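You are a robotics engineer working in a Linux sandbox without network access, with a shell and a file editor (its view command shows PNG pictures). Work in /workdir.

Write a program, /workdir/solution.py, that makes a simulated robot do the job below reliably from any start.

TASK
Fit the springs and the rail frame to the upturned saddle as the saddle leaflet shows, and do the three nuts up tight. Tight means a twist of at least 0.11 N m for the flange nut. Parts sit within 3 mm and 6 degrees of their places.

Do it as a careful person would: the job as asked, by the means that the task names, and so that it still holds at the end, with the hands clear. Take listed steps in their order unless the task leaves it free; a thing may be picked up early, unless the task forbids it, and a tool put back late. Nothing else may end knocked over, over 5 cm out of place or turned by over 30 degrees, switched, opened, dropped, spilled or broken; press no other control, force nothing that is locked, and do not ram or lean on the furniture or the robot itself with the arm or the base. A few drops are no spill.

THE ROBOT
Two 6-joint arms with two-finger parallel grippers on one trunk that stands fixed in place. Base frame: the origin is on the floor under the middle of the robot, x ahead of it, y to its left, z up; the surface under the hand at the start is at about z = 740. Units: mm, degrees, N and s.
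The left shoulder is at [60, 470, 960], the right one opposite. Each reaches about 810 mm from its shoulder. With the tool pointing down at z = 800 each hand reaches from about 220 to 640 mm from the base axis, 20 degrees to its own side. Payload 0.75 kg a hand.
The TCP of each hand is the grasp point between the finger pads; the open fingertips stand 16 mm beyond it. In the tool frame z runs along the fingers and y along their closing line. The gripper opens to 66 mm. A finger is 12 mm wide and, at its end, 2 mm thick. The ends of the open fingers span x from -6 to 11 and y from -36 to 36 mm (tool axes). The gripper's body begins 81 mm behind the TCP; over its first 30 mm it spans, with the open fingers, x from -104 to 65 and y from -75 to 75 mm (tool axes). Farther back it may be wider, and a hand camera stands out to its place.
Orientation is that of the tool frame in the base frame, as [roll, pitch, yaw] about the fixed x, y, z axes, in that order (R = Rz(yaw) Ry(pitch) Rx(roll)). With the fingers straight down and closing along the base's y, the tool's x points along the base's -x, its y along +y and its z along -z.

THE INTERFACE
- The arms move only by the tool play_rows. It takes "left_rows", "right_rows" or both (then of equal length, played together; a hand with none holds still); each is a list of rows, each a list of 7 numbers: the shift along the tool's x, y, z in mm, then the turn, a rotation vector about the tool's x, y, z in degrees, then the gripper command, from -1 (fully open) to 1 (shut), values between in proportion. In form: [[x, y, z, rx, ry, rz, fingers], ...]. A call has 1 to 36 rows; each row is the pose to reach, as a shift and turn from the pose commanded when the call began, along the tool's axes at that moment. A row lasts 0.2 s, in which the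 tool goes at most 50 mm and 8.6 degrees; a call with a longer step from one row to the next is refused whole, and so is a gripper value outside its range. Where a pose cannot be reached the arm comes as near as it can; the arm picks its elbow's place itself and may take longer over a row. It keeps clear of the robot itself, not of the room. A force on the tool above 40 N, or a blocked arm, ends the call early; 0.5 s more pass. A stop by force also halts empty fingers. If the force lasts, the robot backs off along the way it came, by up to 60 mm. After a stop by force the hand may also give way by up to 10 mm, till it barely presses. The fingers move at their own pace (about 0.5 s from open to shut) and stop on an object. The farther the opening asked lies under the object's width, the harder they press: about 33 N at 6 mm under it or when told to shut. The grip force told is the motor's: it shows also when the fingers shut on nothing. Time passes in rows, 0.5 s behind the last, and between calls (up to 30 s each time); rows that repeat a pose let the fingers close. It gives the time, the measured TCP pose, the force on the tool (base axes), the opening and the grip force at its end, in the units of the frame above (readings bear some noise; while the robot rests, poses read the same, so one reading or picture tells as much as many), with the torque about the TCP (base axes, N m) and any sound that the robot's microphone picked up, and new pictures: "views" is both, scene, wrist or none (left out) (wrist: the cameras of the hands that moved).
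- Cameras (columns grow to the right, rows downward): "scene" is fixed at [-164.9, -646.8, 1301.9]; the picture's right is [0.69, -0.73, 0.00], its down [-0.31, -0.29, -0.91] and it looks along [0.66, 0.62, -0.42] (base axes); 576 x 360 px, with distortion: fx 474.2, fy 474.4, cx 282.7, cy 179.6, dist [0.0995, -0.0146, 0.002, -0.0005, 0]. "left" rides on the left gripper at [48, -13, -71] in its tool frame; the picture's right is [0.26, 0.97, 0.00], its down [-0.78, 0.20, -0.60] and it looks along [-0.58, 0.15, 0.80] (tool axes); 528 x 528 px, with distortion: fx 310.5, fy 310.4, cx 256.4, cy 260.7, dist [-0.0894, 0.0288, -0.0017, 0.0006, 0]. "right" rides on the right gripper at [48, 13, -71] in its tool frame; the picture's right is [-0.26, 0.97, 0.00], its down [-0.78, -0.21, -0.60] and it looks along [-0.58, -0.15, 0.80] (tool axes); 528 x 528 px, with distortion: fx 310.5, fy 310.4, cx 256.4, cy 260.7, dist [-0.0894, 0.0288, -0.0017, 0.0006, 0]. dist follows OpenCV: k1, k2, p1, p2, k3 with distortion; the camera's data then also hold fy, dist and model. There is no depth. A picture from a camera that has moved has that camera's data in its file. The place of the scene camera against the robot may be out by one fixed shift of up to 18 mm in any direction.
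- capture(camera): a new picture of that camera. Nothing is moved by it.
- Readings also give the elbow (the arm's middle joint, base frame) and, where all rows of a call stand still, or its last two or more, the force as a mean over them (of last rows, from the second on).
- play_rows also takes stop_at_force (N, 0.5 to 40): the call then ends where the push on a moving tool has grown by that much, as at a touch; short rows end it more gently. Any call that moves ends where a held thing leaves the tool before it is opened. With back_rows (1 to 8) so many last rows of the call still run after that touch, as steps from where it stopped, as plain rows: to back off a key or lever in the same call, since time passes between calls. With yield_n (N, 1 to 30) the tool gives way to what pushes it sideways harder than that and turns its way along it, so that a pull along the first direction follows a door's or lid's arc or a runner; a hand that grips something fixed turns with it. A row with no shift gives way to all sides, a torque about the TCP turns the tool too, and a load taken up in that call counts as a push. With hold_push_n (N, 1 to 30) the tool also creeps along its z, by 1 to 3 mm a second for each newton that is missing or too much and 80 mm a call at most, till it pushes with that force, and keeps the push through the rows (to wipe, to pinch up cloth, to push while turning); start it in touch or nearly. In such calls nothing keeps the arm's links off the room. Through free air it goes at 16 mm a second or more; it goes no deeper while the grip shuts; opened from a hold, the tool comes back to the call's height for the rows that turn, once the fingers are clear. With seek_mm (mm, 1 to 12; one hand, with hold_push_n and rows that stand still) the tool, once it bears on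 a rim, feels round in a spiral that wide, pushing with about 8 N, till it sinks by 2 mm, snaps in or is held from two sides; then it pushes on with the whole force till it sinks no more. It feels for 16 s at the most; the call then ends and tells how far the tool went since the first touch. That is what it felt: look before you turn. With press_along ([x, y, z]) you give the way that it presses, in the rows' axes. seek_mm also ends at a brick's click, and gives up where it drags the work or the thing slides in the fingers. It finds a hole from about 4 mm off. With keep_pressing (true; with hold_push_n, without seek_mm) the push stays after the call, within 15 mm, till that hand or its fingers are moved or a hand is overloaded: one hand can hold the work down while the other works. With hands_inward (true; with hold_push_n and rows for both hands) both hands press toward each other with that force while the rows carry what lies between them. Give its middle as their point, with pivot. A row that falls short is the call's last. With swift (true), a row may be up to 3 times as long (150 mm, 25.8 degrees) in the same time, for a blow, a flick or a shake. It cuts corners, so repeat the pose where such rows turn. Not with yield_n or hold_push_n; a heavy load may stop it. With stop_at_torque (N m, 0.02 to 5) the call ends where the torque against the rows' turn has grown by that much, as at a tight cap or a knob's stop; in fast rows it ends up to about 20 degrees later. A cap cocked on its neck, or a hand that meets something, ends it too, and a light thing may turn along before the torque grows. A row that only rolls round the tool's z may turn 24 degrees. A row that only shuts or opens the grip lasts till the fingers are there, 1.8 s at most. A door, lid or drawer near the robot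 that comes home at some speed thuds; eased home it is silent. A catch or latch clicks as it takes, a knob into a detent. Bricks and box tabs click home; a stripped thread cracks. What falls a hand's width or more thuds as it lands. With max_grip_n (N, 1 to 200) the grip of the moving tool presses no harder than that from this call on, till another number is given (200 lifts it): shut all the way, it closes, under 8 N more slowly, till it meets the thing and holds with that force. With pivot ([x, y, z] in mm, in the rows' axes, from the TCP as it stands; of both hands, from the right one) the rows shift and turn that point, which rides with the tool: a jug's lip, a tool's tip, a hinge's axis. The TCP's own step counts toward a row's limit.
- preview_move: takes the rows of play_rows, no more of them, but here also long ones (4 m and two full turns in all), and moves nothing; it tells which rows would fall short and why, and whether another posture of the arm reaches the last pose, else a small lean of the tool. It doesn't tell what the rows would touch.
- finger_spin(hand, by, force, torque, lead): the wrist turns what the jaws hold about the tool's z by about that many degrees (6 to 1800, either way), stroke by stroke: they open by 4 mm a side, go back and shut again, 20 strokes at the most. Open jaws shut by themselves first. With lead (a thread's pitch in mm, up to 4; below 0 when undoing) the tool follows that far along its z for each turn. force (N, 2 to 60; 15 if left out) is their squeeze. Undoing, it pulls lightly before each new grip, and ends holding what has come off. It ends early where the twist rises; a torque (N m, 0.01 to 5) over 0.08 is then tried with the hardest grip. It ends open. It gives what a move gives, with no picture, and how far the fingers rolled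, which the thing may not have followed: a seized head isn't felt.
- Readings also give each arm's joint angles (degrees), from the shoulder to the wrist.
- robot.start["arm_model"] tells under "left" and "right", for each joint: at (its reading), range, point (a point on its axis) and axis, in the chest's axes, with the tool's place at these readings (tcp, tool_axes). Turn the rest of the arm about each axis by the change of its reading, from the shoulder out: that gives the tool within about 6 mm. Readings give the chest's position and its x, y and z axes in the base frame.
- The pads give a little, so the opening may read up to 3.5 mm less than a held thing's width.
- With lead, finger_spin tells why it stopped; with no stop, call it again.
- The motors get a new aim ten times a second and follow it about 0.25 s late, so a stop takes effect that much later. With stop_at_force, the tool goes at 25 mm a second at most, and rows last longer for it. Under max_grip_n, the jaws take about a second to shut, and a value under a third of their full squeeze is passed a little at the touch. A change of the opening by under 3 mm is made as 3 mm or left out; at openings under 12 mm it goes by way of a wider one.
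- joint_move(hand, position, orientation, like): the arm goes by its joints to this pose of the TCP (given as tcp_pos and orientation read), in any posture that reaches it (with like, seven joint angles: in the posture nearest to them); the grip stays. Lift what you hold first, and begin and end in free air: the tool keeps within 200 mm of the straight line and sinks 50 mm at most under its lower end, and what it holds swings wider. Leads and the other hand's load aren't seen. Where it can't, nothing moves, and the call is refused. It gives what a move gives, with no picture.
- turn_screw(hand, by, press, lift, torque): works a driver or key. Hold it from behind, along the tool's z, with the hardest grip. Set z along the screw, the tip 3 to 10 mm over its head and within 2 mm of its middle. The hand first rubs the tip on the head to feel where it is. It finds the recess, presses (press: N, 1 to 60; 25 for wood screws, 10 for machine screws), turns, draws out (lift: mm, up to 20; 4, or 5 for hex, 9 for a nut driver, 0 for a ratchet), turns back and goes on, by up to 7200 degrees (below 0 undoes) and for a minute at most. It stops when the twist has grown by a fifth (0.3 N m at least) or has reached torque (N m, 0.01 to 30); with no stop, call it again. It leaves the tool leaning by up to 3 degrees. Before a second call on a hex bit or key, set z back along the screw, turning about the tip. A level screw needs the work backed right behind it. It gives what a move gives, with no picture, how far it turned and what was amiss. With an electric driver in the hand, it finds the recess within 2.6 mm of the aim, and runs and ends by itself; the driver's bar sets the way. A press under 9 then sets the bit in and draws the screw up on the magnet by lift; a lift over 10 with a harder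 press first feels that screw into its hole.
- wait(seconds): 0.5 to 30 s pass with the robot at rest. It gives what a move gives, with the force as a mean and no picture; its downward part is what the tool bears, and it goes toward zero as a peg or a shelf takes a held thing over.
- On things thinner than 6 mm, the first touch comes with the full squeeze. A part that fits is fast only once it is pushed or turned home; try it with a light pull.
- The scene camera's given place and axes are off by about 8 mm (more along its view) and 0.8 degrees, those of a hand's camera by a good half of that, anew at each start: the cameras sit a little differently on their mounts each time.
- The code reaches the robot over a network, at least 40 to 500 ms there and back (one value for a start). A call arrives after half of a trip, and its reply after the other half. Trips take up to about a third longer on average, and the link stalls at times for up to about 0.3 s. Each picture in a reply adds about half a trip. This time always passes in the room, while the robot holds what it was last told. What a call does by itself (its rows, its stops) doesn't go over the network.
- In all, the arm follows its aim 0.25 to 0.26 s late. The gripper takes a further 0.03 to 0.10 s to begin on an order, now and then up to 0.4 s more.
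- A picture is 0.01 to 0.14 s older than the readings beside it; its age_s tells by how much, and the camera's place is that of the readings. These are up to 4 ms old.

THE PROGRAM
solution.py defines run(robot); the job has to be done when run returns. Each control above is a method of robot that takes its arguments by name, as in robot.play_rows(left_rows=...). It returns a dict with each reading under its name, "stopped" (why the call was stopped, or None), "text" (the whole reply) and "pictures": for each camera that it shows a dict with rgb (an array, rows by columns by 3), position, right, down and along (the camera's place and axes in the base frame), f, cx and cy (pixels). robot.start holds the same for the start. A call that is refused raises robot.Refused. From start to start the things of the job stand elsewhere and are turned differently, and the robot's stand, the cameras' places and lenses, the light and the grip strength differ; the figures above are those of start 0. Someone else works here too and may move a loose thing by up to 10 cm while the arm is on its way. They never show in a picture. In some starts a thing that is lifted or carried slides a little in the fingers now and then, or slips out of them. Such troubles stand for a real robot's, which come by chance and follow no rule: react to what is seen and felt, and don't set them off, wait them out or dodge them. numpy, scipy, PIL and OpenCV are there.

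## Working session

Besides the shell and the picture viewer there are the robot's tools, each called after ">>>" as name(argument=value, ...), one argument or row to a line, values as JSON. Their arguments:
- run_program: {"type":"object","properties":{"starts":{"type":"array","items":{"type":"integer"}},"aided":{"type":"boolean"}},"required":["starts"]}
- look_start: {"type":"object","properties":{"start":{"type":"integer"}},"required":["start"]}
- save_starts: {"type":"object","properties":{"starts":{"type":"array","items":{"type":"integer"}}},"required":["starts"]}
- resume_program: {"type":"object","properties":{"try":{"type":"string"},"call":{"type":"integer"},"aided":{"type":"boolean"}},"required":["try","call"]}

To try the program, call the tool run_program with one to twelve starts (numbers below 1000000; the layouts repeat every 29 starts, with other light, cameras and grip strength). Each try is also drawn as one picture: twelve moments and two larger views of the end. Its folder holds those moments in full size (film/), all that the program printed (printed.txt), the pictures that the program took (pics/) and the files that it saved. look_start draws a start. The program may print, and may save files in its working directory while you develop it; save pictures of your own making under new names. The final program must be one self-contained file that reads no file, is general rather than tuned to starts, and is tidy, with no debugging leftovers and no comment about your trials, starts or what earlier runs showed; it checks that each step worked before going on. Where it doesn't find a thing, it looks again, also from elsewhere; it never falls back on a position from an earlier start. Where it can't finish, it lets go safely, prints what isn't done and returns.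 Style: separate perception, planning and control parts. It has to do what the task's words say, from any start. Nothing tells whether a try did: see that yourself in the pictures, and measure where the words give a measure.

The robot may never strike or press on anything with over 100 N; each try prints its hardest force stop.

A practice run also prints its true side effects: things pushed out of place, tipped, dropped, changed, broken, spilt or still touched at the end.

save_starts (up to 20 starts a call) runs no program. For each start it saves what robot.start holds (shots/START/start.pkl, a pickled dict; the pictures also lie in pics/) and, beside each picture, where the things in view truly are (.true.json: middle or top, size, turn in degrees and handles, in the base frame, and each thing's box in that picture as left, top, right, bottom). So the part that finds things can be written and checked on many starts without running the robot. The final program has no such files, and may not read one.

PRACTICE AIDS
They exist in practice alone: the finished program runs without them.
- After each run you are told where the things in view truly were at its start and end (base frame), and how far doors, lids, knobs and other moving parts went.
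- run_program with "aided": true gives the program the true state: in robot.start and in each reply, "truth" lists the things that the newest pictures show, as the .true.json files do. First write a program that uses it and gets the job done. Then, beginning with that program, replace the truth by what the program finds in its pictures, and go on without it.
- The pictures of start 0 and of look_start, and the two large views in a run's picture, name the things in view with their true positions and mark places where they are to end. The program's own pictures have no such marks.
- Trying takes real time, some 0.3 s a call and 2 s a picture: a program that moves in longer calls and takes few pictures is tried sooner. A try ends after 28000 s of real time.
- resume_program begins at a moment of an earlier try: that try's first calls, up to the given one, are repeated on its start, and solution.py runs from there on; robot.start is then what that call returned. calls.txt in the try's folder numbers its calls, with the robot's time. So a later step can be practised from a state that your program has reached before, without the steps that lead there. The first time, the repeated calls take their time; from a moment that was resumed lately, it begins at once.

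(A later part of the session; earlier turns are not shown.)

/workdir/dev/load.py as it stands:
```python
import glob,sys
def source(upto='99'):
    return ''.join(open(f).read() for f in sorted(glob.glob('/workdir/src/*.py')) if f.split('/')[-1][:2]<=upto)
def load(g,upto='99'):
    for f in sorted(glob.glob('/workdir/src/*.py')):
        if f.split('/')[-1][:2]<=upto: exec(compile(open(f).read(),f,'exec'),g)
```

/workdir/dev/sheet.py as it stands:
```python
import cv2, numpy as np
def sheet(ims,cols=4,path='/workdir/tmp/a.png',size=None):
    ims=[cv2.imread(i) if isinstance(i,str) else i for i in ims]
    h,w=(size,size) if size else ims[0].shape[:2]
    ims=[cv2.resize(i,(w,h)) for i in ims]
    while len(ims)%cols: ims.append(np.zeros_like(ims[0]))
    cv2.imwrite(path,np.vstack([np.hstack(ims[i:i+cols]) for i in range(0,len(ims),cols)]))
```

>>> run_program(
  starts=[276,277,278,279,280,281,282,283,284,285,286,287],
)

```text
start 276: the program ran to its end; ended at 1110 s after 364 calls; force stops 0; side effects: none; picture: runs/048_start276/film.png
truly, at the start (base frame, mm): spring cup middle [385.0, 200.0, 761.0], turned -90.0 degrees; spring cup middle [385.0, 340.0, 757.0], turned -90.0 degrees; large coil spring middle [305.0, 354.0, 770.0], turned -154.0 degrees; spring cup middle [460.0, 200.0, 761.0], turned -90.0 degrees; spring cup middle [460.0, 340.0, 757.0], turned -90.0 degrees; large coil spring middle [396.0, 407.0, 770.0], turned 119.0 degrees; small nose spring middle [593.0, 99.0, 769.0], turned -2.0 degrees; rail frame middle [440.0, -241.0, 782.0], turned -90.0 degrees; cross brace middle [550.0, 295.0, 760.0], turned -90.0 degrees; flange nut middle [555.0, -167.0, 762.0], turned -90.0 degrees; flange nut middle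 [555.0, -229.0, 762.0], turned -90.0 degrees; flange nut middle [555.0, -291.0, 762.0], turned -90.0 degrees; saddle top middle [455.0, 15.0, 805.0], turned -90.0 degrees; saddle board middle [480.0, 10.0, 764.0], turned -90.0 degrees
truly, at the end (base frame, mm): spring cup middle [585.0, 164.0, 753.0], turned -165.0 degrees; spring cup middle [392.0, 340.0, 757.0], turned -91.0 degrees; large coil spring middle [305.0, 354.0, 770.0], turned -154.0 degrees; spring cup middle [483.0, 176.0, 754.0], turned 13.0 degrees; spring cup middle [467.0, 340.0, 757.0], turned -91.0 degrees; large coil spring middle [396.0, 407.0, 770.0], turned 119.0 degrees; small nose spring middle [597.0, 98.0, 769.0], turned -3.0 degrees; rail frame middle [441.0, -241.0, 782.0], turned -90.0 degrees; cross brace middle [556.0, 294.0, 760.0], turned -90.0 degrees; flange nut middle [557.0, -168.0, 762.0], turned -90.0 degrees; flange nut middle [556.0, -230.0, 762.0], turned -90.0 degrees; flange nut middle [556.0, -292.0, 762.0], turned -90.0 degrees; cage nut middle [590.0, -515.0, 761.0], turned -90.0 degrees; cage nut middle [590.0, -580.0, 761.0], turned -90.0 degrees; saddle top middle [458.0, 16.0, 805.0], turned -89.0 degrees; dust shield middle [655.0, -515.0, 759.0], turned -90.0 degrees
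Setback: the lower spring cup does not go onto its stud.
Setback: the lower spring cup is not where it was.
Setback: the lower spring cup is not held rightly.
Setback: the lower spring cup does not go onto its stud.
Setback: the lower spring cup is not where it was.
Setback: the lower spring cup is not held rightly.
Setback: the lower spring cup does not go onto its stud.
Setback: the lower spring cup does not go onto its stud.
Not done: the lower spring cup on the far stud is not fitted; the lower spring cup on the near stud is not fitted; the large spring on the far stud is not fitted; the large spring on the near stud is not fitted; the upper spring cup on the far stud is not fitted; the upper spring cup on the near stud is not fitted; the nose spring on the nose stud is not fitted; the rail frame is not fitted; the cross brace is not fitted; the flange nut on the far stud is not fitted; the flange nut on the near stud is not fitted; the flange nut on the nose stud is not fitted.

start 277: the program ran to its end; ended at 1080 s after 361 calls; force stops 0; side effects: none; picture: runs/048_start277/film.png
truly, at the start (base frame, mm): spring cup middle [335.0, 50.0, 761.0], turned -90.0 degrees; spring cup middle [335.0, 190.0, 757.0], turned -90.0 degrees; large coil spring middle [279.0, 254.0, 774.0], turned -86.0 degrees; spring cup middle [410.0, 50.0, 761.0], turned -90.0 degrees; spring cup middle [410.0, 190.0, 757.0], turned -90.0 degrees; large coil spring middle [253.0, -92.0, 770.0], turned -54.0 degrees; small nose spring middle [259.0, 123.0, 760.0], turned -41.0 degrees; rail frame middle [357.0, -483.0, 763.0], turned -12.0 degrees; cross brace middle [500.0, 145.0, 760.0], turned -90.0 degrees; flange nut middle [505.0, -317.0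, 762.0], turned -90.0 degrees; flange nut middle [505.0, -379.0, 762.0], turned -90.0 degrees; flange nut middle [505.0, -441.0, 762.0], turned -90.0 degrees; saddle top middle [405.0, -135.0, 805.0], turned -90.0 degrees; saddle board middle [430.0, -140.0, 764.0], turned -90.0 degrees
truly, at the end (base frame, mm): spring cup middle [462.0, -59.0, 776.0], turned -121.0 degrees; spring cup middle [342.0, -60.0, 833.0], turned -44.0 degrees; large coil spring middle [342.0, -59.0, 805.0], turned 142.0 degrees; spring cup middle [462.0, -60.0, 833.0], turned -160.0 degrees; large coil spring middle [461.0, -60.0, 805.0], turned -84.0 degrees; small nose spring middle [403.0, -230.0, 792.0], turned -57.0 degrees; rail frame middle [403.0, -145.0, 837.0], turned -90.0 degrees; cross brace middle [402.0, -59.0, 843.0], turned 0.0 degrees; flange nut middle [403.0, -229.0, 821.0], turned -96.0 degrees; flange nut middle [463.0, -59.0, 851.0], turned -161.0 degrees; saddle board middle [430.0, -140.0, 764.0], turned -90.0 degrees; saddle top middle [403.0, -135.0, 805.0], turned -90.0 degrees; saddle leaflet middle [700.0, -415.0, 873.0], turned -90.0 degrees
Setback: the upper spring cup on the far stud is not seen in its place.
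The flange nut on the far stud is tight: the twist reads 0.29 N m.
The flange nut on the near stud is tight: the twist reads 0.27 N m.
The flange nut on the nose stud is tight: the twist reads 0.36 N m.
The saddle is assembled and its three nuts are tight.

start 278: the program ran to its end; ended at 1235 s after 369 calls; force stops 0; side effects: none; picture: runs/048_start278/film.png
truly, at the start (base frame, mm): spring cup middle [385.0, 200.0, 761.0], turned -90.0 degrees; spring cup middle [385.0, 340.0, 757.0], turned -90.0 degrees; large coil spring middle [308.0, 56.0, 774.0], turned 111.0 degrees; spring cup middle [460.0, 200.0, 761.0], turned -90.0 degrees; spring cup middle [460.0, 340.0, 757.0], turned -90.0 degrees; large coil spring middle [495.0, 269.0, 779.0], turned 116.0 degrees; small nose spring middle [620.0, 119.0, 769.0], turned 7.0 degrees; rail frame middle [418.0, -267.0, 769.0], turned -70.0 degrees; cross brace middle [550.0, 295.0, 760.0], turned -90.0 degrees; flange nut middle [555.0, -167.0, 762.0], turned -90.0 degrees; flange nut middle [555.0, -229.0, 762.0], turned -90.0 degrees; flange nut middle [555.0, -291.0, 762.0], turned -90.0 degrees; saddle top middle [455.0, 15.0, 805.0], turned -90.0 degrees; saddle board middle [480.0, 10.0, 764.0], turned -90.0 degrees
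truly, at the end (base frame, mm): spring cup middle [393.0, 87.0, 776.0], turned -91.0 degrees; spring cup middle [513.0, 83.0, 833.0], turned 179.0 degrees; large coil spring middle [512.0, 83.0, 805.0], turned 95.0 degrees; spring cup middle [513.0, 83.0, 776.0], turned -77.0 degrees; spring cup middle [393.0, 87.0, 833.0], turned -145.0 degrees; large coil spring middle [393.0, 86.0, 805.0], turned 86.0 degrees; rail frame middle [451.0, 0.0, 837.0], turned -92.0 degrees; cross brace middle [453.0, 86.0, 843.0], turned -2.0 degrees; flange nut middle [449.0, -85.0, 821.0], turned -82.0 degrees; flange nut middle [513.0, 84.0, 851.0], turned 146.0 degrees; flange nut middle [393.0, 87.0, 851.0], turned -107.0 degrees; cage nut middle [590.0, -515.0, 761.0], turned -90.0 degrees; saddle top middle [451.0, 10.0, 805.0], turned -92.0 degrees; dust shield middle [655.0, -515.0, 759.0], turned -90.0 degrees
The flange nut on the far stud is tight: the twist reads 0.32 N m.
The flange nut on the near stud is tight: the twist reads 0.28 N m.
The flange nut on the nose stud is tight: the twist reads 0.26 N m.
The saddle is assembled and its three nuts are tight.

start 279: the program ran to its end; ended at 1470 s after 444 calls; force stops 0; side effects: none; picture: runs/048_start279/film.png
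truly, at the start (base frame, mm): spring cup middle [335.0, 50.0, 761.0], turned -90.0 degrees; spring cup middle [335.0, 190.0, 757.0], turned -90.0 degrees; large coil spring middle [545.0, -72.0, 779.0], turned -36.0 degrees; spring cup middle [410.0, 50.0, 761.0], turned -90.0 degrees; spring cup middle [410.0, 190.0, 757.0], turned -90.0 degrees; large coil spring middle [255.0, 64.0, 774.0], turned -41.0 degrees; small nose spring middle [290.0, 253.0, 760.0], turned -49.0 degrees; rail frame middle [362.0, -431.0, 763.0], turned -29.0 degrees; cross brace middle [500.0, 145.0, 760.0], turned -90.0 degrees; flange nut middle [505.0, -317.0, 762.0], turned -90.0 degrees; flange nut middle [505.0, -379.0, 762.0], turned -90.0 degrees; flange nut middle [505.0, -441.0, 762.0], turned -90.0 degrees; saddle top middle [405.0, -135.0, 805.0], turned -90.0 degrees; saddle board middle [430.0, -140.0, 764.0], turned -90.0 degrees; folded orange t-shirt middle [725.0, 142.0, 771.0], turned -89.0 degrees; folded orange t-shirt middle [730.0, 149.0, 750.0], turned -91.0 degrees
truly, at the end (base frame, mm): spring cup middle [462.0, -59.0, 776.0], turned -135.0 degrees; spring cup middle [342.0, -59.0, 833.0], turned -44.0 degrees; large coil spring middle [342.0, -60.0, 805.0], turned -20.0 degrees; spring cup middle [342.0, -59.0, 776.0], turned -74.0 degrees; spring cup middle [462.0, -59.0, 833.0], turned -150.0 degrees; large coil spring middle [462.0, -59.0, 805.0], turned -134.0 degrees; small nose spring middle [403.0, -229.0, 792.0], turned -12.0 degrees; rail frame middle [402.0, -145.0, 837.0], turned -90.0 degrees; cross brace middle [402.0, -59.0, 843.0], turned 0.0 degrees; flange nut middle [403.0, -229.0, 821.0], turned 123.0 degrees; flange nut middle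 [463.0, -59.0, 851.0], turned -155.0 degrees; saddle board middle [430.0, -140.0, 764.0], turned -90.0 degrees; saddle top middle [403.0, -135.0, 805.0], turned -90.0 degrees; saddle leaflet middle [700.0, -415.0, 873.0], turned -90.0 degrees
Setback: the right arm was stopped on its way (stopped in row 8 (right hand): the held thing left the tool; the commanded pose is now the measured one).
Setback: the nose spring does not go onto its stud.
The flange nut on the far stud is tight: the twist reads 0.26 N m.
The flange nut on the near stud is tight: the twist reads 0.30 N m.
The flange nut on the nose stud is tight: the twist reads 0.26 N m.
The saddle is assembled and its three nuts are tight.

start 280: the program ran to its end; ended at 1156 s after 344 calls; force stops 0; side effects: none; picture: runs/048_start280/film.png
truly, at the start (base frame, mm): spring cup middle [335.0, 150.0, 761.0], turned -90.0 degrees; spring cup middle [335.0, 290.0, 757.0], turned -90.0 degrees; large coil spring middle [410.0, 218.0, 779.0], turned -21.0 degrees; spring cup middle [410.0, 150.0, 761.0], turned -90.0 degrees; spring cup middle [410.0, 290.0, 757.0], turned -90.0 degrees; large coil spring middle [259.0, 185.0, 770.0], turned -44.0 degrees; small nose spring middle [463.0, 133.0, 769.0], turned -20.0 degrees; rail frame middle [377.0, -313.0, 764.0], turned 104.0 degrees; cross brace middle [500.0, 245.0, 760.0], turned -90.0 degrees; flange nut middle [505.0, -217.0, 762.0], turned -90.0 degrees; flange nut middle [505.0, -279.0, 762.0], turned -90.0 degrees; flange nut middle [505.0, -341.0, 762.0], turned -90.0 degrees; saddle board middle [430.0, -40.0, 764.0], turned -90.0 degrees; saddle top middle [405.0, -35.0, 805.0], turned -90.0 degrees; saddle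 leaflet middle [700.0, -315.0, 873.0], turned -90.0 degrees; orange t-shirt middle [737.0, 15.0, 766.0], its own corners (two of the hem, then the upper outer ends) [[714.0, 70.0, 746.0], [761.0, 45.0, 742.0], [703.0, 6.0, 741.0], [883.0, 17.0, 747.0]], the middle of its top edge [775.0, -24.0, 742.0], 20% lying open
truly, at the end (base frame, mm): spring cup middle [463.0, 41.0, 776.0], turned -74.0 degrees; spring cup middle [463.0, 41.0, 833.0], turned 180.0 degrees; large coil spring middle [462.0, 41.0, 805.0], turned -36.0 degrees; spring cup middle [343.0, 42.0, 776.0], turned -60.0 degrees; spring cup middle [343.0, 42.0, 833.0], turned -120.0 degrees; large coil spring middle [342.0, 42.0, 805.0], turned -45.0 degrees; small nose spring middle [402.0, -128.0, 792.0], turned 10.0 degrees; rail frame middle [402.0, -44.0, 837.0], turned -90.0 degrees; cross brace middle [402.0, 42.0, 843.0], turned 0.0 degrees; flange nut middle [463.0, 41.0, 851.0], turned -141.0 degrees; flange nut middle [343.0, 42.0, 851.0], turned -154.0 degrees; flange nut middle [402.0, -128.0, 821.0], turned -77.0 degrees; cage nut middle [540.0, -565.0, 761.0], turned -90.0 degrees; dust shield middle [605.0, -565.0, 759.0], turned -90.0 degrees; saddle leaflet middle [700.0, -315.0, 873.0], turned -90.0 degrees; saddle board middle [429.0, -39.0, 764.0], turned -90.0 degrees
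The flange nut on the far stud is tight: the twist reads 0.28 N m.
The flange nut on the near stud is tight: the twist reads 0.26 N m.
The flange nut on the nose stud is tight: the twist reads 0.36 N m.
The saddle is assembled and its three nuts are tight.

start 281: the program ran to its end; ended at 1164 s after 414 calls; force stops 0; side effects: none; picture: runs/048_start281/film.png
truly, at the start (base frame, mm): spring cup middle [385.0, 100.0, 761.0], turned -90.0 degrees; spring cup middle [385.0, 240.0, 757.0], turned -90.0 degrees; large coil spring middle [303.0, 34.0, 770.0], turned 147.0 degrees; spring cup middle [460.0, 100.0, 761.0], turned -90.0 degrees; spring cup middle [460.0, 240.0, 757.0], turned -90.0 degrees; large coil spring middle [305.0, 177.0, 770.0], turned -63.0 degrees; small nose spring middle [524.0, 306.0, 760.0], turned 121.0 degrees; rail frame middle [424.0, -431.0, 763.0], turned -180.0 degrees; cross brace middle [550.0, 195.0, 760.0], turned -90.0 degrees; flange nut middle [555.0, -267.0, 762.0], turned -90.0 degrees; flange nut middle [555.0, -329.0, 762.0], turned -90.0 degrees; flange nut middle [555.0, -391.0, 762.0], turned -90.0 degrees; saddle top middle [455.0, -85.0, 805.0], turned -90.0 degrees; saddle board middle [480.0, -90.0, 764.0], turned -90.0 degrees
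truly, at the end (base frame, mm): spring cup middle [514.0, -10.0, 776.0], turned -135.0 degrees; spring cup middle [394.0, -8.0, 833.0], turned -166.0 degrees; large coil spring middle [513.0, -11.0, 805.0], turned 160.0 degrees; spring cup middle [394.0, -8.0, 776.0], turned -72.0 degrees; spring cup middle [514.0, -11.0, 833.0], turned -164.0 degrees; large coil spring middle [394.0, -8.0, 805.0], turned -109.0 degrees; small nose spring middle [451.0, -179.0, 792.0], turned 22.0 degrees; rail frame middle [453.0, -95.0, 837.0], turned -91.0 degrees; cross brace middle [454.0, -8.0, 843.0], turned -1.0 degrees; flange nut middle [452.0, -179.0, 821.0], turned -93.0 degrees; flange nut middle [515.0, -10.0, 851.0], turned -133.0 degrees; saddle board middle [479.0, -90.0, 764.0], turned -90.0 degrees; saddle top middle [453.0, -85.0, 805.0], turned -91.0 degrees; cage nut middle [590.0, -615.0, 761.0], turned -90.0 degrees
The flange nut on the far stud is tight: the twist reads 0.28 N m.
The flange nut on the near stud is tight: the twist reads 0.26 N m.
The flange nut on the nose stud is tight: the twist reads 0.26 N m.
The saddle is assembled and its three nuts are tight.

start 282: the program ran to its end; ended at 1239 s after 422 calls; force stops 0; side effects: none; picture: runs/048_start282/film.png
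truly, at the start (base frame, mm): spring cup middle [385.0, 50.0, 761.0], turned -90.0 degrees; spring cup middle [385.0, 190.0, 757.0], turned -90.0 degrees; large coil spring middle [317.0, 248.0, 770.0], turned 160.0 degrees; spring cup middle [460.0, 50.0, 761.0], turned -90.0 degrees; spring cup middle [460.0, 190.0, 757.0], turned -90.0 degrees; large coil spring middle [302.0, -85.0, 770.0], turned 38.0 degrees; small nose spring middle [472.0, 254.0, 760.0], turned -29.0 degrees; rail frame middle [440.0, -391.0, 782.0], turned -90.0 degrees; cross brace middle [550.0, 145.0, 760.0], turned -90.0 degrees; flange nut middle [555.0, -317.0, 762.0], turned -90.0 degrees; flange nut middle [555.0, -379.0, 762.0], turned -90.0 degrees; flange nut middle [555.0, -441.0, 762.0], turned -90.0 degrees; saddle top middle [455.0, -135.0, 805.0], turned -90.0 degrees; saddle board middle [480.0, -140.0, 764.0], turned -90.0 degrees
truly, at the end (base frame, mm): spring cup middle [513.0, -60.0, 776.0], turned -134.0 degrees; spring cup middle [393.0, -59.0, 833.0], turned -70.0 degrees; spring cup middle [512.0, -60.0, 833.0], turned -31.0 degrees; large coil spring middle [512.0, -61.0, 805.0], turned 51.0 degrees; small nose spring middle [452.0, -229.0, 792.0], turned -114.0 degrees; rail frame middle [452.0, -145.0, 837.0], turned -90.0 degrees; cross brace middle [452.0, -59.0, 843.0], turned 0.0 degrees; flange nut middle [453.0, -230.0, 821.0], turned -153.0 degrees; saddle board middle [480.0, -140.0, 764.0], turned -90.0 degrees; saddle top middle [453.0, -135.0, 805.0], turned -90.0 degrees
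Setback: the right arm was stopped on its way (stopped in row 8 (right hand): the held thing left the tool; the commanded pose is now the measured one).
The flange nut on the far stud is tight: the twist reads 0.23 N m.
The flange nut on the near stud is tight: the twist reads 0.25 N m.
The flange nut on the nose stud is tight: the twist reads 0.29 N m.
The saddle is assembled and its three nuts are tight.

start 283: the program ran to its end; ended at 1387 s after 490 calls; force stops 0; side effects: none; picture: runs/048_start283/film.png
truly, at the start (base frame, mm): spring cup middle [385.0, 100.0, 761.0], turned -90.0 degrees; spring cup middle [385.0, 240.0, 757.0], turned -90.0 degrees; large coil spring middle [353.0, 307.0, 770.0], turned 111.0 degrees; spring cup middle [460.0, 100.0, 761.0], turned -90.0 degrees; spring cup middle [460.0, 240.0, 757.0], turned -90.0 degrees; large coil spring middle [594.0, -102.0, 779.0], turned 176.0 degrees; small nose spring middle [598.0, -153.0, 769.0], turned -107.0 degrees; rail frame middle [384.0, -389.0, 762.0], turned -12.0 degrees; cross brace middle [550.0, 195.0, 760.0], turned -90.0 degrees; flange nut middle [555.0, -267.0, 762.0], turned -90.0 degrees; flange nut middle [555.0, -329.0, 762.0], turned -90.0 degrees; flange nut middle [555.0, -391.0, 762.0], turned -90.0 degrees; saddle top middle [455.0, -85.0, 805.0], turned -90.0 degrees; saddle board middle [480.0, -90.0, 764.0], turned -90.0 degrees
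truly, at the end (base frame, mm): spring cup middle [513.0, -10.0, 776.0], turned -121.0 degrees; spring cup middle [393.0, -9.0, 833.0], turned -137.0 degrees; spring cup middle [513.0, -10.0, 833.0], turned -166.0 degrees; large coil spring middle [513.0, -10.0, 805.0], turned 160.0 degrees; small nose spring middle [452.0, -179.0, 792.0], turned -129.0 degrees; rail frame middle [453.0, -95.0, 837.0], turned -90.0 degrees; cross brace middle [453.0, -8.0, 843.0], turned 0.0 degrees; flange nut middle [452.0, -179.0, 821.0], turned -93.0 degrees; flange nut middle [513.0, -10.0, 851.0], turned -117.0 degrees; saddle board middle [479.0, -90.0, 764.0], turned -90.0 degrees; saddle top middle [453.0, -85.0, 805.0], turned -90.0 degrees; cage nut middle [590.0, -615.0, 761.0], turned -90.0 degrees
The flange nut on the far stud is tight: the twist reads 0.22 N m.
The flange nut on the near stud is tight: the twist reads 0.29 N m.
The flange nut on the nose stud is tight: the twist reads 0.31 N m.
The saddle is assembled and its three nuts are tight.

start 284: the program ran to its end; ended at 1118 s after 390 calls; force stops 0; side effects: none; picture: runs/048_start284/film.png
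truly, at the start (base frame, mm): spring cup middle [335.0, 100.0, 761.0], turned -90.0 degrees; spring cup middle [335.0, 240.0, 757.0], turned -90.0 degrees; large coil spring middle [555.0, -36.0, 779.0], turned -133.0 degrees; spring cup middle [410.0, 100.0, 761.0], turned -90.0 degrees; spring cup middle [410.0, 240.0, 757.0], turned -90.0 degrees; large coil spring middle [337.0, 180.0, 779.0], turned -83.0 degrees; small nose spring middle [558.0, 163.0, 769.0], turned 35.0 degrees; rail frame middle [390.0, -341.0, 782.0], turned -90.0 degrees; cross brace middle [500.0, 195.0, 760.0], turned -90.0 degrees; flange nut middle [505.0, -267.0, 762.0], turned -90.0 degrees; flange nut middle [505.0, -329.0, 762.0], turned -90.0 degrees; flange nut middle [505.0, -391.0, 762.0], turned -90.0 degrees; saddle top middle [405.0, -85.0, 805.0], turned -90.0 degrees; saddle board middle [430.0, -90.0, 764.0], turned -90.0 degrees
truly, at the end (base frame, mm): spring cup middle [462.0, -9.0, 776.0], turned -135.0 degrees; spring cup middle [342.0, -9.0, 833.0], turned -120.0 degrees; large coil spring middle [462.0, -10.0, 805.0], turned -147.0 degrees; spring cup middle [462.0, -9.0, 833.0], turned -164.0 degrees; large coil spring middle [342.0, -9.0, 805.0], turned -97.0 degrees; small nose spring middle [403.0, -179.0, 792.0], turned -54.0 degrees; rail frame middle [402.0, -95.0, 837.0], turned -90.0 degrees; cross brace middle [402.0, -8.0, 843.0], turned 0.0 degrees; flange nut middle [403.0, -179.0, 821.0], turned -77.0 degrees; flange nut middle [343.0, -9.0, 851.0], turned -173.0 degrees; saddle board middle [430.0, -90.0, 764.0], turned -90.0 degrees; saddle top middle [403.0, -85.0, 805.0], turned -90.0 degrees; cage nut middle [540.0, -615.0, 761.0],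 turned -90.0 degrees; saddle leaflet middle [700.0, -365.0, 873.0], turned -90.0 degrees
The flange nut on the far stud is tight: the twist reads 0.26 N m.
The flange nut on the near stud is tight: the twist reads 0.26 N m.
The flange nut on the nose stud is tight: the twist reads 0.33 N m.
The saddle is assembled and its three nuts are tight.

start 285: the program ran to its end; ended at 1254 s after 417 calls; force stops 0; side effects: none; picture: runs/048_start285/film.png
truly, at the start (base frame, mm): spring cup middle [385.0, 200.0, 761.0], turned -90.0 degrees; spring cup middle [385.0, 340.0, 757.0], turned -90.0 degrees; large coil spring middle [300.0, 30.0, 770.0], turned -67.0 degrees; spring cup middle [460.0, 200.0, 761.0], turned -90.0 degrees; spring cup middle [460.0, 340.0, 757.0], turned -90.0 degrees; large coil spring middle [366.0, 405.0, 770.0], turned 26.0 degrees; small nose spring middle [607.0, 200.0, 769.0], turned 5.0 degrees; rail frame middle [424.0, -270.0, 764.0], turned 6.0 degrees; cross brace middle [550.0, 295.0, 760.0], turned -90.0 degrees; flange nut middle [555.0, -167.0, 762.0], turned -90.0 degrees; flange nut middle [555.0, -229.0, 762.0], turned -90.0 degrees; flange nut middle [555.0, -291.0, 762.0], turned -90.0 degrees; saddle top middle [455.0, 15.0, 805.0], turned -90.0 degrees; saddle board middle [480.0, 10.0, 764.0], turned -90.0 degrees; folded orange t-shirt middle [775.0, 292.0, 771.0], turned -89.0 degrees; folded orange t-shirt middle [780.0, 298.0, 750.0], turned -91.0 degrees
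truly, at the end (base frame, mm): spring cup middle [394.0, 91.0, 776.0], turned -75.0 degrees; spring cup middle [514.0, 89.0, 833.0], turned -46.0 degrees; large coil spring middle [393.0, 91.0, 805.0], turned -48.0 degrees; spring cup middle [514.0, 90.0, 776.0], turned -1.0 degrees; spring cup middle [394.0, 91.0, 833.0], turned -123.0 degrees; large coil spring middle [514.0, 89.0, 805.0], turned 55.0 degrees; small nose spring middle [452.0, -79.0, 792.0], turned 5.0 degrees; rail frame middle [452.0, 5.0, 837.0], turned -91.0 degrees; cross brace middle [453.0, 91.0, 843.0], turned -1.0 degrees; flange nut middle [394.0, 91.0, 851.0], turned 133.0 degrees; flange nut middle [452.0, -80.0, 821.0], turned -85.0 degrees; flange nut middle [514.0, 90.0, 851.0], turned 147.0 degrees; cage nut middle [590.0, -515.0, 761.0], turned -90.0 degrees; saddle top middle [453.0, 15.0, 805.0], turned -91.0 degrees
The flange nut on the far stud is tight: the twist reads 0.29 N m.
The flange nut on the near stud is tight: the twist reads 0.28 N m.
The flange nut on the nose stud is tight: the twist reads 0.33 N m.
The saddle is assembled and its three nuts are tight.

start 286: the program ran to its end; ended at 1246 s after 431 calls; force stops 0; side effects: none; picture: runs/048_start286/film.png
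truly, at the start (base frame, mm): spring cup middle [385.0, 50.0, 761.0], turned -90.0 degrees; spring cup middle [385.0, 190.0, 757.0], turned -90.0 degrees; large coil spring middle [615.0, 194.0, 779.0], turned 104.0 degrees; spring cup middle [460.0, 50.0, 761.0], turned -90.0 degrees; spring cup middle [460.0, 190.0, 757.0], turned -90.0 degrees; large coil spring middle [612.0, -9.0, 779.0], turned -149.0 degrees; small nose spring middle [298.0, 242.0, 751.0], turned -128.0 degrees; rail frame middle [419.0, -469.0, 764.0], turned -174.0 degrees; cross brace middle [550.0, 145.0, 760.0], turned -90.0 degrees; flange nut middle [555.0, -317.0, 762.0], turned -90.0 degrees; flange nut middle [555.0, -379.0, 762.0], turned -90.0 degrees; flange nut middle [555.0, -441.0, 762.0], turned -90.0 degrees; saddle top middle [455.0, -135.0, 805.0], turned -90.0 degrees; saddle board middle [480.0, -140.0, 764.0], turned -90.0 degrees; saddle leaflet middle [750.0, -415.0, 873.0], turned -90.0 degrees
truly, at the end (base frame, mm): spring cup middle [515.0, -61.0, 776.0], turned -120.0 degrees; spring cup middle [394.0, -59.0, 833.0], turned -61.0 degrees; large coil spring middle [514.0, -61.0, 805.0], turned 108.0 degrees; spring cup middle [394.0, -59.0, 776.0], turned -74.0 degrees; spring cup middle [514.0, -61.0, 833.0], turned -46.0 degrees; large coil spring middle [394.0, -59.0, 805.0], turned 166.0 degrees; small nose spring middle [452.0, -229.0, 792.0], turned -142.0 degrees; rail frame middle [453.0, -145.0, 837.0], turned -90.0 degrees; cross brace middle [454.0, -59.0, 843.0], turned -1.0 degrees; flange nut middle [453.0, -230.0, 821.0], turned -96.0 degrees; flange nut middle [514.0, -60.0, 851.0], turned -122.0 degrees; saddle board middle [480.0,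 -140.0, 764.0], turned -90.0 degrees; saddle top middle [454.0, -135.0, 805.0], turned -90.0 degrees
The flange nut on the far stud is tight: the twist reads 0.27 N m.
The flange nut on the near stud is tight: the twist reads 0.27 N m.
The flange nut on the nose stud is tight: the twist reads 0.38 N m.
The saddle is assembled and its three nuts are tight.

start 287: the program ran to its end; ended at 1227 s after 460 calls; force stops 0; side effects: none; picture: runs/048_start287/film.png
truly, at the start (base frame, mm): spring cup middle [385.0, 100.0, 761.0], turned -90.0 degrees; spring cup middle [385.0, 240.0, 757.0], turned -90.0 degrees; large coil spring middle [324.0, 303.0, 770.0], turned 155.0 degrees; spring cup middle [460.0, 100.0, 761.0], turned -90.0 degrees; spring cup middle [460.0, 240.0, 757.0], turned -90.0 degrees; large coil spring middle [608.0, -46.0, 779.0], turned 15.0 degrees; small nose spring middle [306.0, 52.0, 760.0], turned -86.0 degrees; rail frame middle [423.0, -394.0, 764.0], turned -107.0 degrees; cross brace middle [550.0, 195.0, 760.0], turned -90.0 degrees; flange nut middle [555.0, -267.0, 762.0], turned -90.0 degrees; flange nut middle [555.0, -329.0, 762.0], turned -90.0 degrees; flange nut middle [555.0, -391.0, 762.0], turned -90.0 degrees; saddle top middle [455.0, -85.0, 805.0], turned -90.0 degrees; saddle board middle [480.0, -90.0, 764.0], turned -90.0 degrees
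truly, at the end (base frame, mm): spring cup middle [515.0, -11.0, 776.0], turned -121.0 degrees; spring cup middle [395.0, -9.0, 833.0], turned -76.0 degrees; large coil spring middle [395.0, -8.0, 805.0], turned -175.0 degrees; spring cup middle [395.0, -9.0, 776.0], turned -75.0 degrees; spring cup middle [515.0, -11.0, 833.0], turned -46.0 degrees; large coil spring middle [514.0, -11.0, 805.0], turned 42.0 degrees; small nose spring middle [451.0, -180.0, 792.0], turned -116.0 degrees; rail frame middle [453.0, -96.0, 837.0], turned -91.0 degrees; cross brace middle [455.0, -9.0, 843.0], turned -1.0 degrees; flange nut middle [395.0, -9.0, 851.0], turned 144.0 degrees; saddle board middle [480.0, -90.0, 764.0], turned -90.0 degrees; saddle top middle [454.0, -85.0, 805.0], turned -91.0 degrees; cage nut middle [590.0, -615.0, 761.0], turned -90.0 degrees
The flange nut on the far stud is tight: the twist reads 0.20 N m.
The flange nut on the near stud is tight: the twist reads 0.27 N m.
The flange nut on the nose stud is tight: the twist reads 0.28 N m.
The saddle is assembled and its three nuts are tight.
```

```bash
cd /workdir && cmp solution.py old/solution_048.py && echo same; cat dev/nutsheet.py; python3 dev/nutsheet.py 048; cat runs/048_start276/calls.txt | head -120 | cut -c1-200
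```

```text
same
# nutsheet.py RUN : the picture after each nut's tightening (long gap in the numbers), cropped
import sys, glob, cv2, numpy as np
rows=[]
for d in sorted(glob.glob(f'/workdir/runs/{sys.argv[1]}_start*')):
    ps=sorted(glob.glob(d+'/pics/*.png')); ns=[int(p.split('/')[-1][:3]) for p in ps]
    last={}
    jm=[int(l.split()[0]) for l in open(d+'/calls.txt') if 'joint_move' in l]
    gaps=sorted([(ns[i]-ns[i-1],i) for i in range(1,len(ns)) if ns[i]>ns[-1]-135],reverse=True)
    pick=sorted([i for g,i in gaps if i!=len(ns)-1][:2]+[len(ns)-1])
    for i in pick:
        im=cv2.imread(ps[i])[60:360,110:410].copy(); im=cv2.resize(im,(250,250),interpolation=cv2.INTER_AREA)
        cv2.putText(im,d[-3:]+' '+ps[i].split('/')[-1][:5],(4,18),0,0.55,(0,255,255),2); rows.append(im)
while len(rows)%6: rows.append(np.zeros_like(rows[0]))
cv2.imwrite('/workdir/tmp/a.png',np.vstack([np.hstack(rows[i:i+6]) for i in range(0,len(rows),6)]))
1 1.6 s joint_move
2 3.0 s joint_move
3 3.8 s play_rows
4 6.9 s play_rows
5 10.0 s play_rows
6 13.1 s play_rows
7 16.4 s play_rows
8 18.8 s joint_move
9 19.6 s play_rows
10 22.5 s play_rows
11 25.3 s play_rows
12 28.4 s play_rows
13 31.6 s play_rows
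14 48.3 s play_rows
15 51.7 s play_rows
16 55.5 s play_rows
17 59.2 s play_rows
18 69.0 s play_rows
19 71.4 s play_rows
20 73.5 s play_rows
21 75.1 s play_rows
22 76.7 s play_rows
23 78.2 s play_rows
24 80.4 s play_rows
25 84.3 s play_rows
26 86.1 s play_rows
27 87.7 s play_rows
28 89.2 s play_rows
29 90.8 s play_rows
30 92.3 s play_rows
31 93.8 s play_rows
32 96.5 s play_rows
33 98.3 s play_rows
34 99.9 s play_rows
35 101.4 s play_rows
36 103.0 s play_rows
37 105.9 s play_rows
38 107.7 s play_rows
39 109.1 s play_rows
40 110.6 s play_rows
41 113.4 s play_rows
42 115.1 s play_rows
43 116.7 s play_rows
44 118.5 s play_rows
45 120.2 s play_rows
46 123.0 s play_rows
47 124.7 s play_rows
48 126.3 s play_rows
49 129.1 s play_rows
50 131.0 s play_rows
51 132.6 s play_rows
52 134.2 s play_rows
53 136.9 s play_rows
54 138.7 s play_rows
55 140.3 s play_rows
56 143.2 s play_rows
57 145.0 s play_rows
58 147.1 s play_rows
59 151.8 s play_rows
60 154.0 s play_rows
61 156.1 s play_rows
62 158.2 s play_rows
63 159.8 s play_rows
64 160.8 s play_rows
65 163.2 s play_rows
66 166.3 s play_rows
67 168.9 s play_rows
68 172.2 s play_rows
69 176.5 s play_rows
70 181.6 s play_rows
71 184.9 s play_rows
72 190.2 s play_rows
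73 193.5 s play_rows
74 196.4 s play_rows
75 199.3 s play_rows
76 202.5 s play_rows
77 206.2 s play_rows
78 209.2 s play_rows
79 212.1 s play_rows
80 215.1 s play_rows
81 217.8 s play_rows
82 221.7 s play_rows
83 225.5 s play_rows
84 229.3 s play_rows
85 248.3 s play_rows
86 251.9 s play_rows
87 255.6 s play_rows
88 267.7 s play_rows
89 271.4 s play_rows
90 275.2 s play_rows
91 280.5 s play_rows
92 282.8 s play_rows
93 285.0 s play_rows
94 286.7 s play_rows
95 288.2 s play_rows
96 289.4 s play_rows
97 290.4 s play_rows
98 294.0 s play_rows
99 296.4 s play_rows
100 299.8 s play_rows
101 304.1 s play_rows
102 309.1 s play_rows
103 312.5 s play_rows
104 317.6 s play_rows
105 320.8 s play_rows
106 323.8 s play_rows
107 326.7 s play_rows
108 329.8 s play_rows
109 333.7 s play_rows
110 336.6 s play_rows
111 339.5 s play_rows
112 342.5 s play_rows
113 345.2 s play_rows
114 349.1 s play_rows
115 352.8 s play_rows
116 356.6 s play_rows
117 377.0 s play_rows
118 380.6 s play_rows
119 384.3 s play_rows
120 396.7 s play_rows
```

View /workdir/runs/048_start276/film.png

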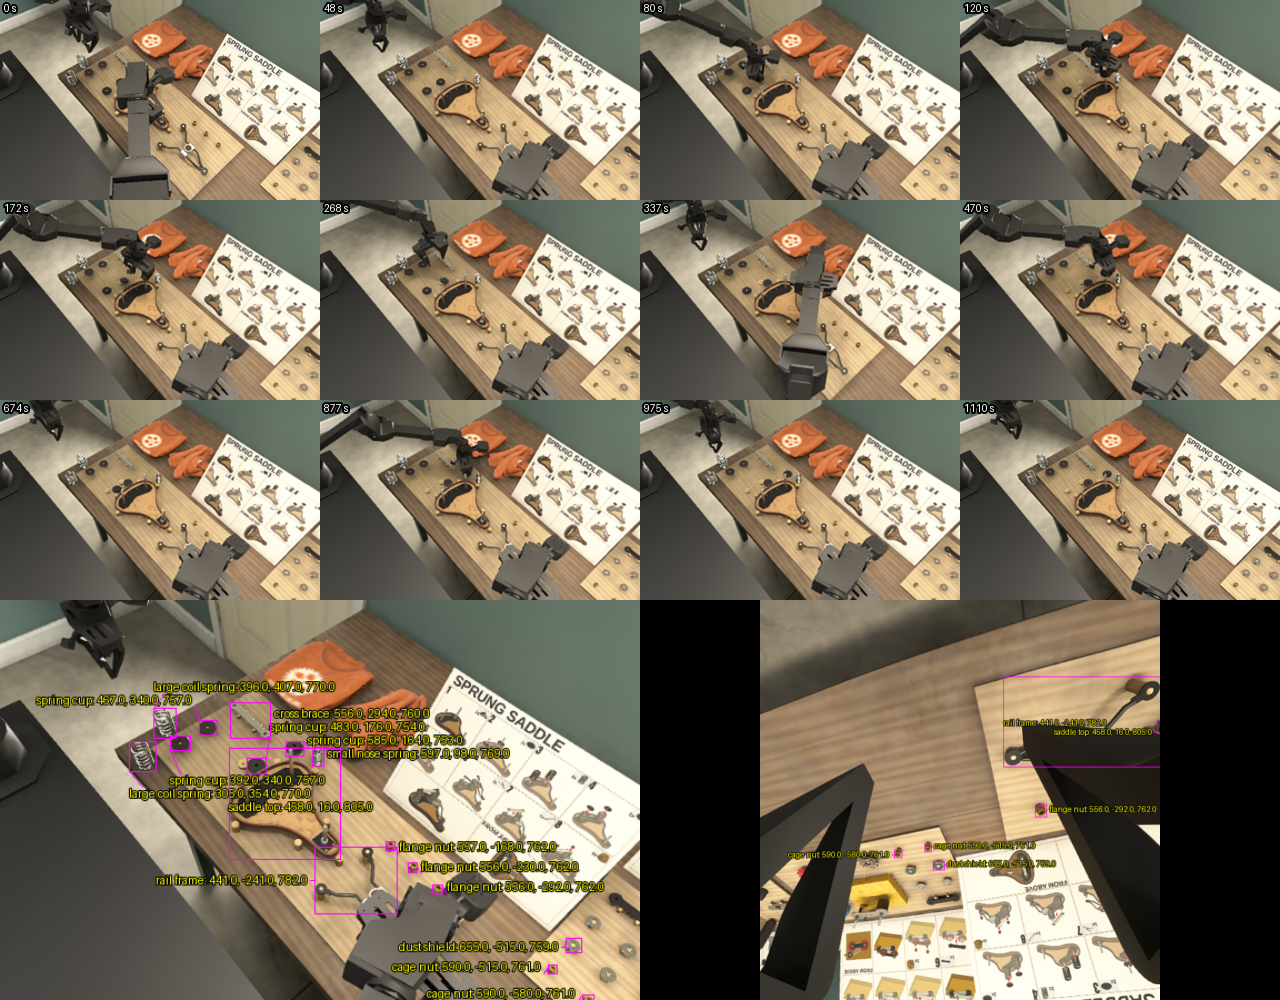

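View /workdir/tmp/a.png

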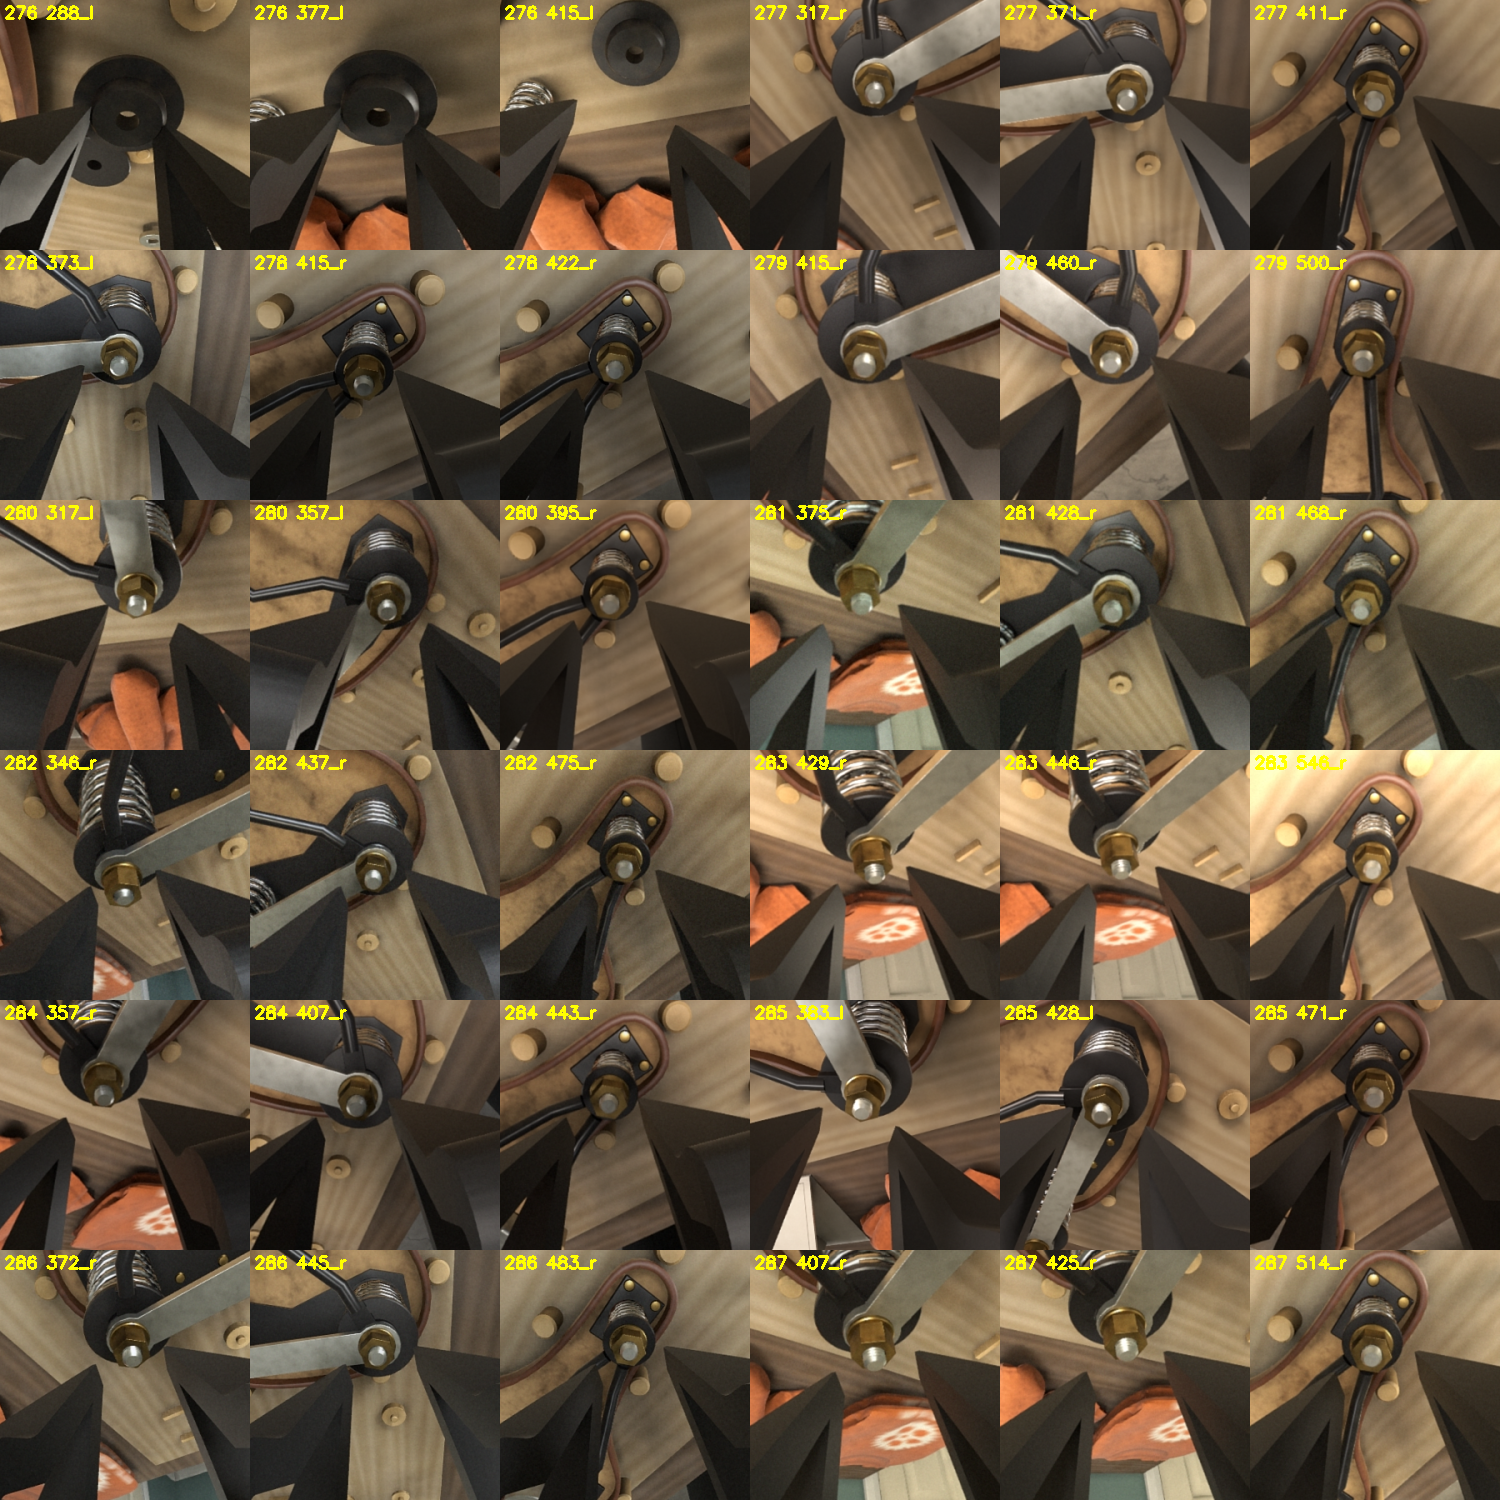

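```bash
cd /workdir && cat dev/picsheet.py; ls runs/048_start276/pics/*.png | sed 's/.*\///' | head -70 | tr '\n' ' '; python3 dev/picsheet.py 048_start276 14 40 5 330 tmp/b.png; cat dev/short.py; cat dev/dev_solution.py
```

```text
# sheet.py RUN first last [cols] [size]
import sys, glob, cv2, numpy as np
run, a, b = sys.argv[1], int(sys.argv[2]), int(sys.argv[3]); cols = int(sys.argv[4]) if len(sys.argv)>4 else 5; size=int(sys.argv[5]) if len(sys.argv)>5 else 300
ims=[]
for p in sorted(glob.glob(f'/workdir/runs/{run}/pics/*.png')):
    n=p.split('/')[-1]
    if a<=int(n[:3])<=b:
        im=cv2.resize(cv2.imread(p),(size,size),interpolation=cv2.INTER_AREA); cv2.putText(im,n[:5],(4,18),0,0.6,(0,255,255),2); ims.append(im)
while len(ims)%cols: ims.append(np.zeros_like(ims[0]))
cv2.imwrite(sys.argv[6] if len(sys.argv)>6 else '/workdir/tmp/a.png',np.vstack([np.hstack(ims[i:i+cols]) for i in range(0,len(ims),cols)]))
000_left.png 000_right.png 000_scene.png 003_left.png 004_left.png 006_left.png 007_left.png 009_left.png 012_right.png 013_right.png 014_right.png 016_right.png 017_right.png 021_left.png 022_left.png 024_left.png 025_left.png 027_left.png 033_left.png 036_left.png 038_left.png 039_left.png 040_left.png 041_left.png 043_left.png 044_left.png 047_left.png 048_left.png 049_left.png 050_left.png 053_left.png 054_left.png 055_left.png 058_left.png 059_left.png 060_left.png 062_left.png 064_left.png 065_left.png 068_left.png 069_left.png 070_left.png 073_left.png 074_left.png 079_left.png 081_left.png 082_left.png 085_left.png 088_left.png 089_left.png 092_right.png 094_right.png 096_left.png 098_left.png 099_left.png 100_left.png 101_right.png 103_right.png 104_right.png 105_right.png 108_left.png 109_left.png 110_left.png 111_left.png 113_left.png 114_left.png 115_left.png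 117_left.png 118_left.png 119_left.png # the job's first steps only
import sys; sys.path.insert(0,'/workdir/dev')
import load, hooks; load.load(globals())
open('source.py','w').write(load.source())
def run_job(robot):
    job=Job(robot); job.PATIENCE=3; job.steps=job.steps[:int(open('/workdir/tmp/steps.txt').read())]; job.run(); hooks._print('undone',job.undone())
def run(robot): hooks.main(globals(),robot)
import sys; sys.path.insert(0,'/workdir/dev')
import load, hooks; load.load(globals())
open('source.py','w').write(load.source())
run_job=run
def run(robot): hooks.main(globals(),robot)
```

```bash
cd /workdir && python3 dev/picsheet.py 048_start276 21 58 5 380 tmp/b.png; echo 2 > tmp/steps.txt; cp dev/short.py solution.py
```

```text
(no output)
```

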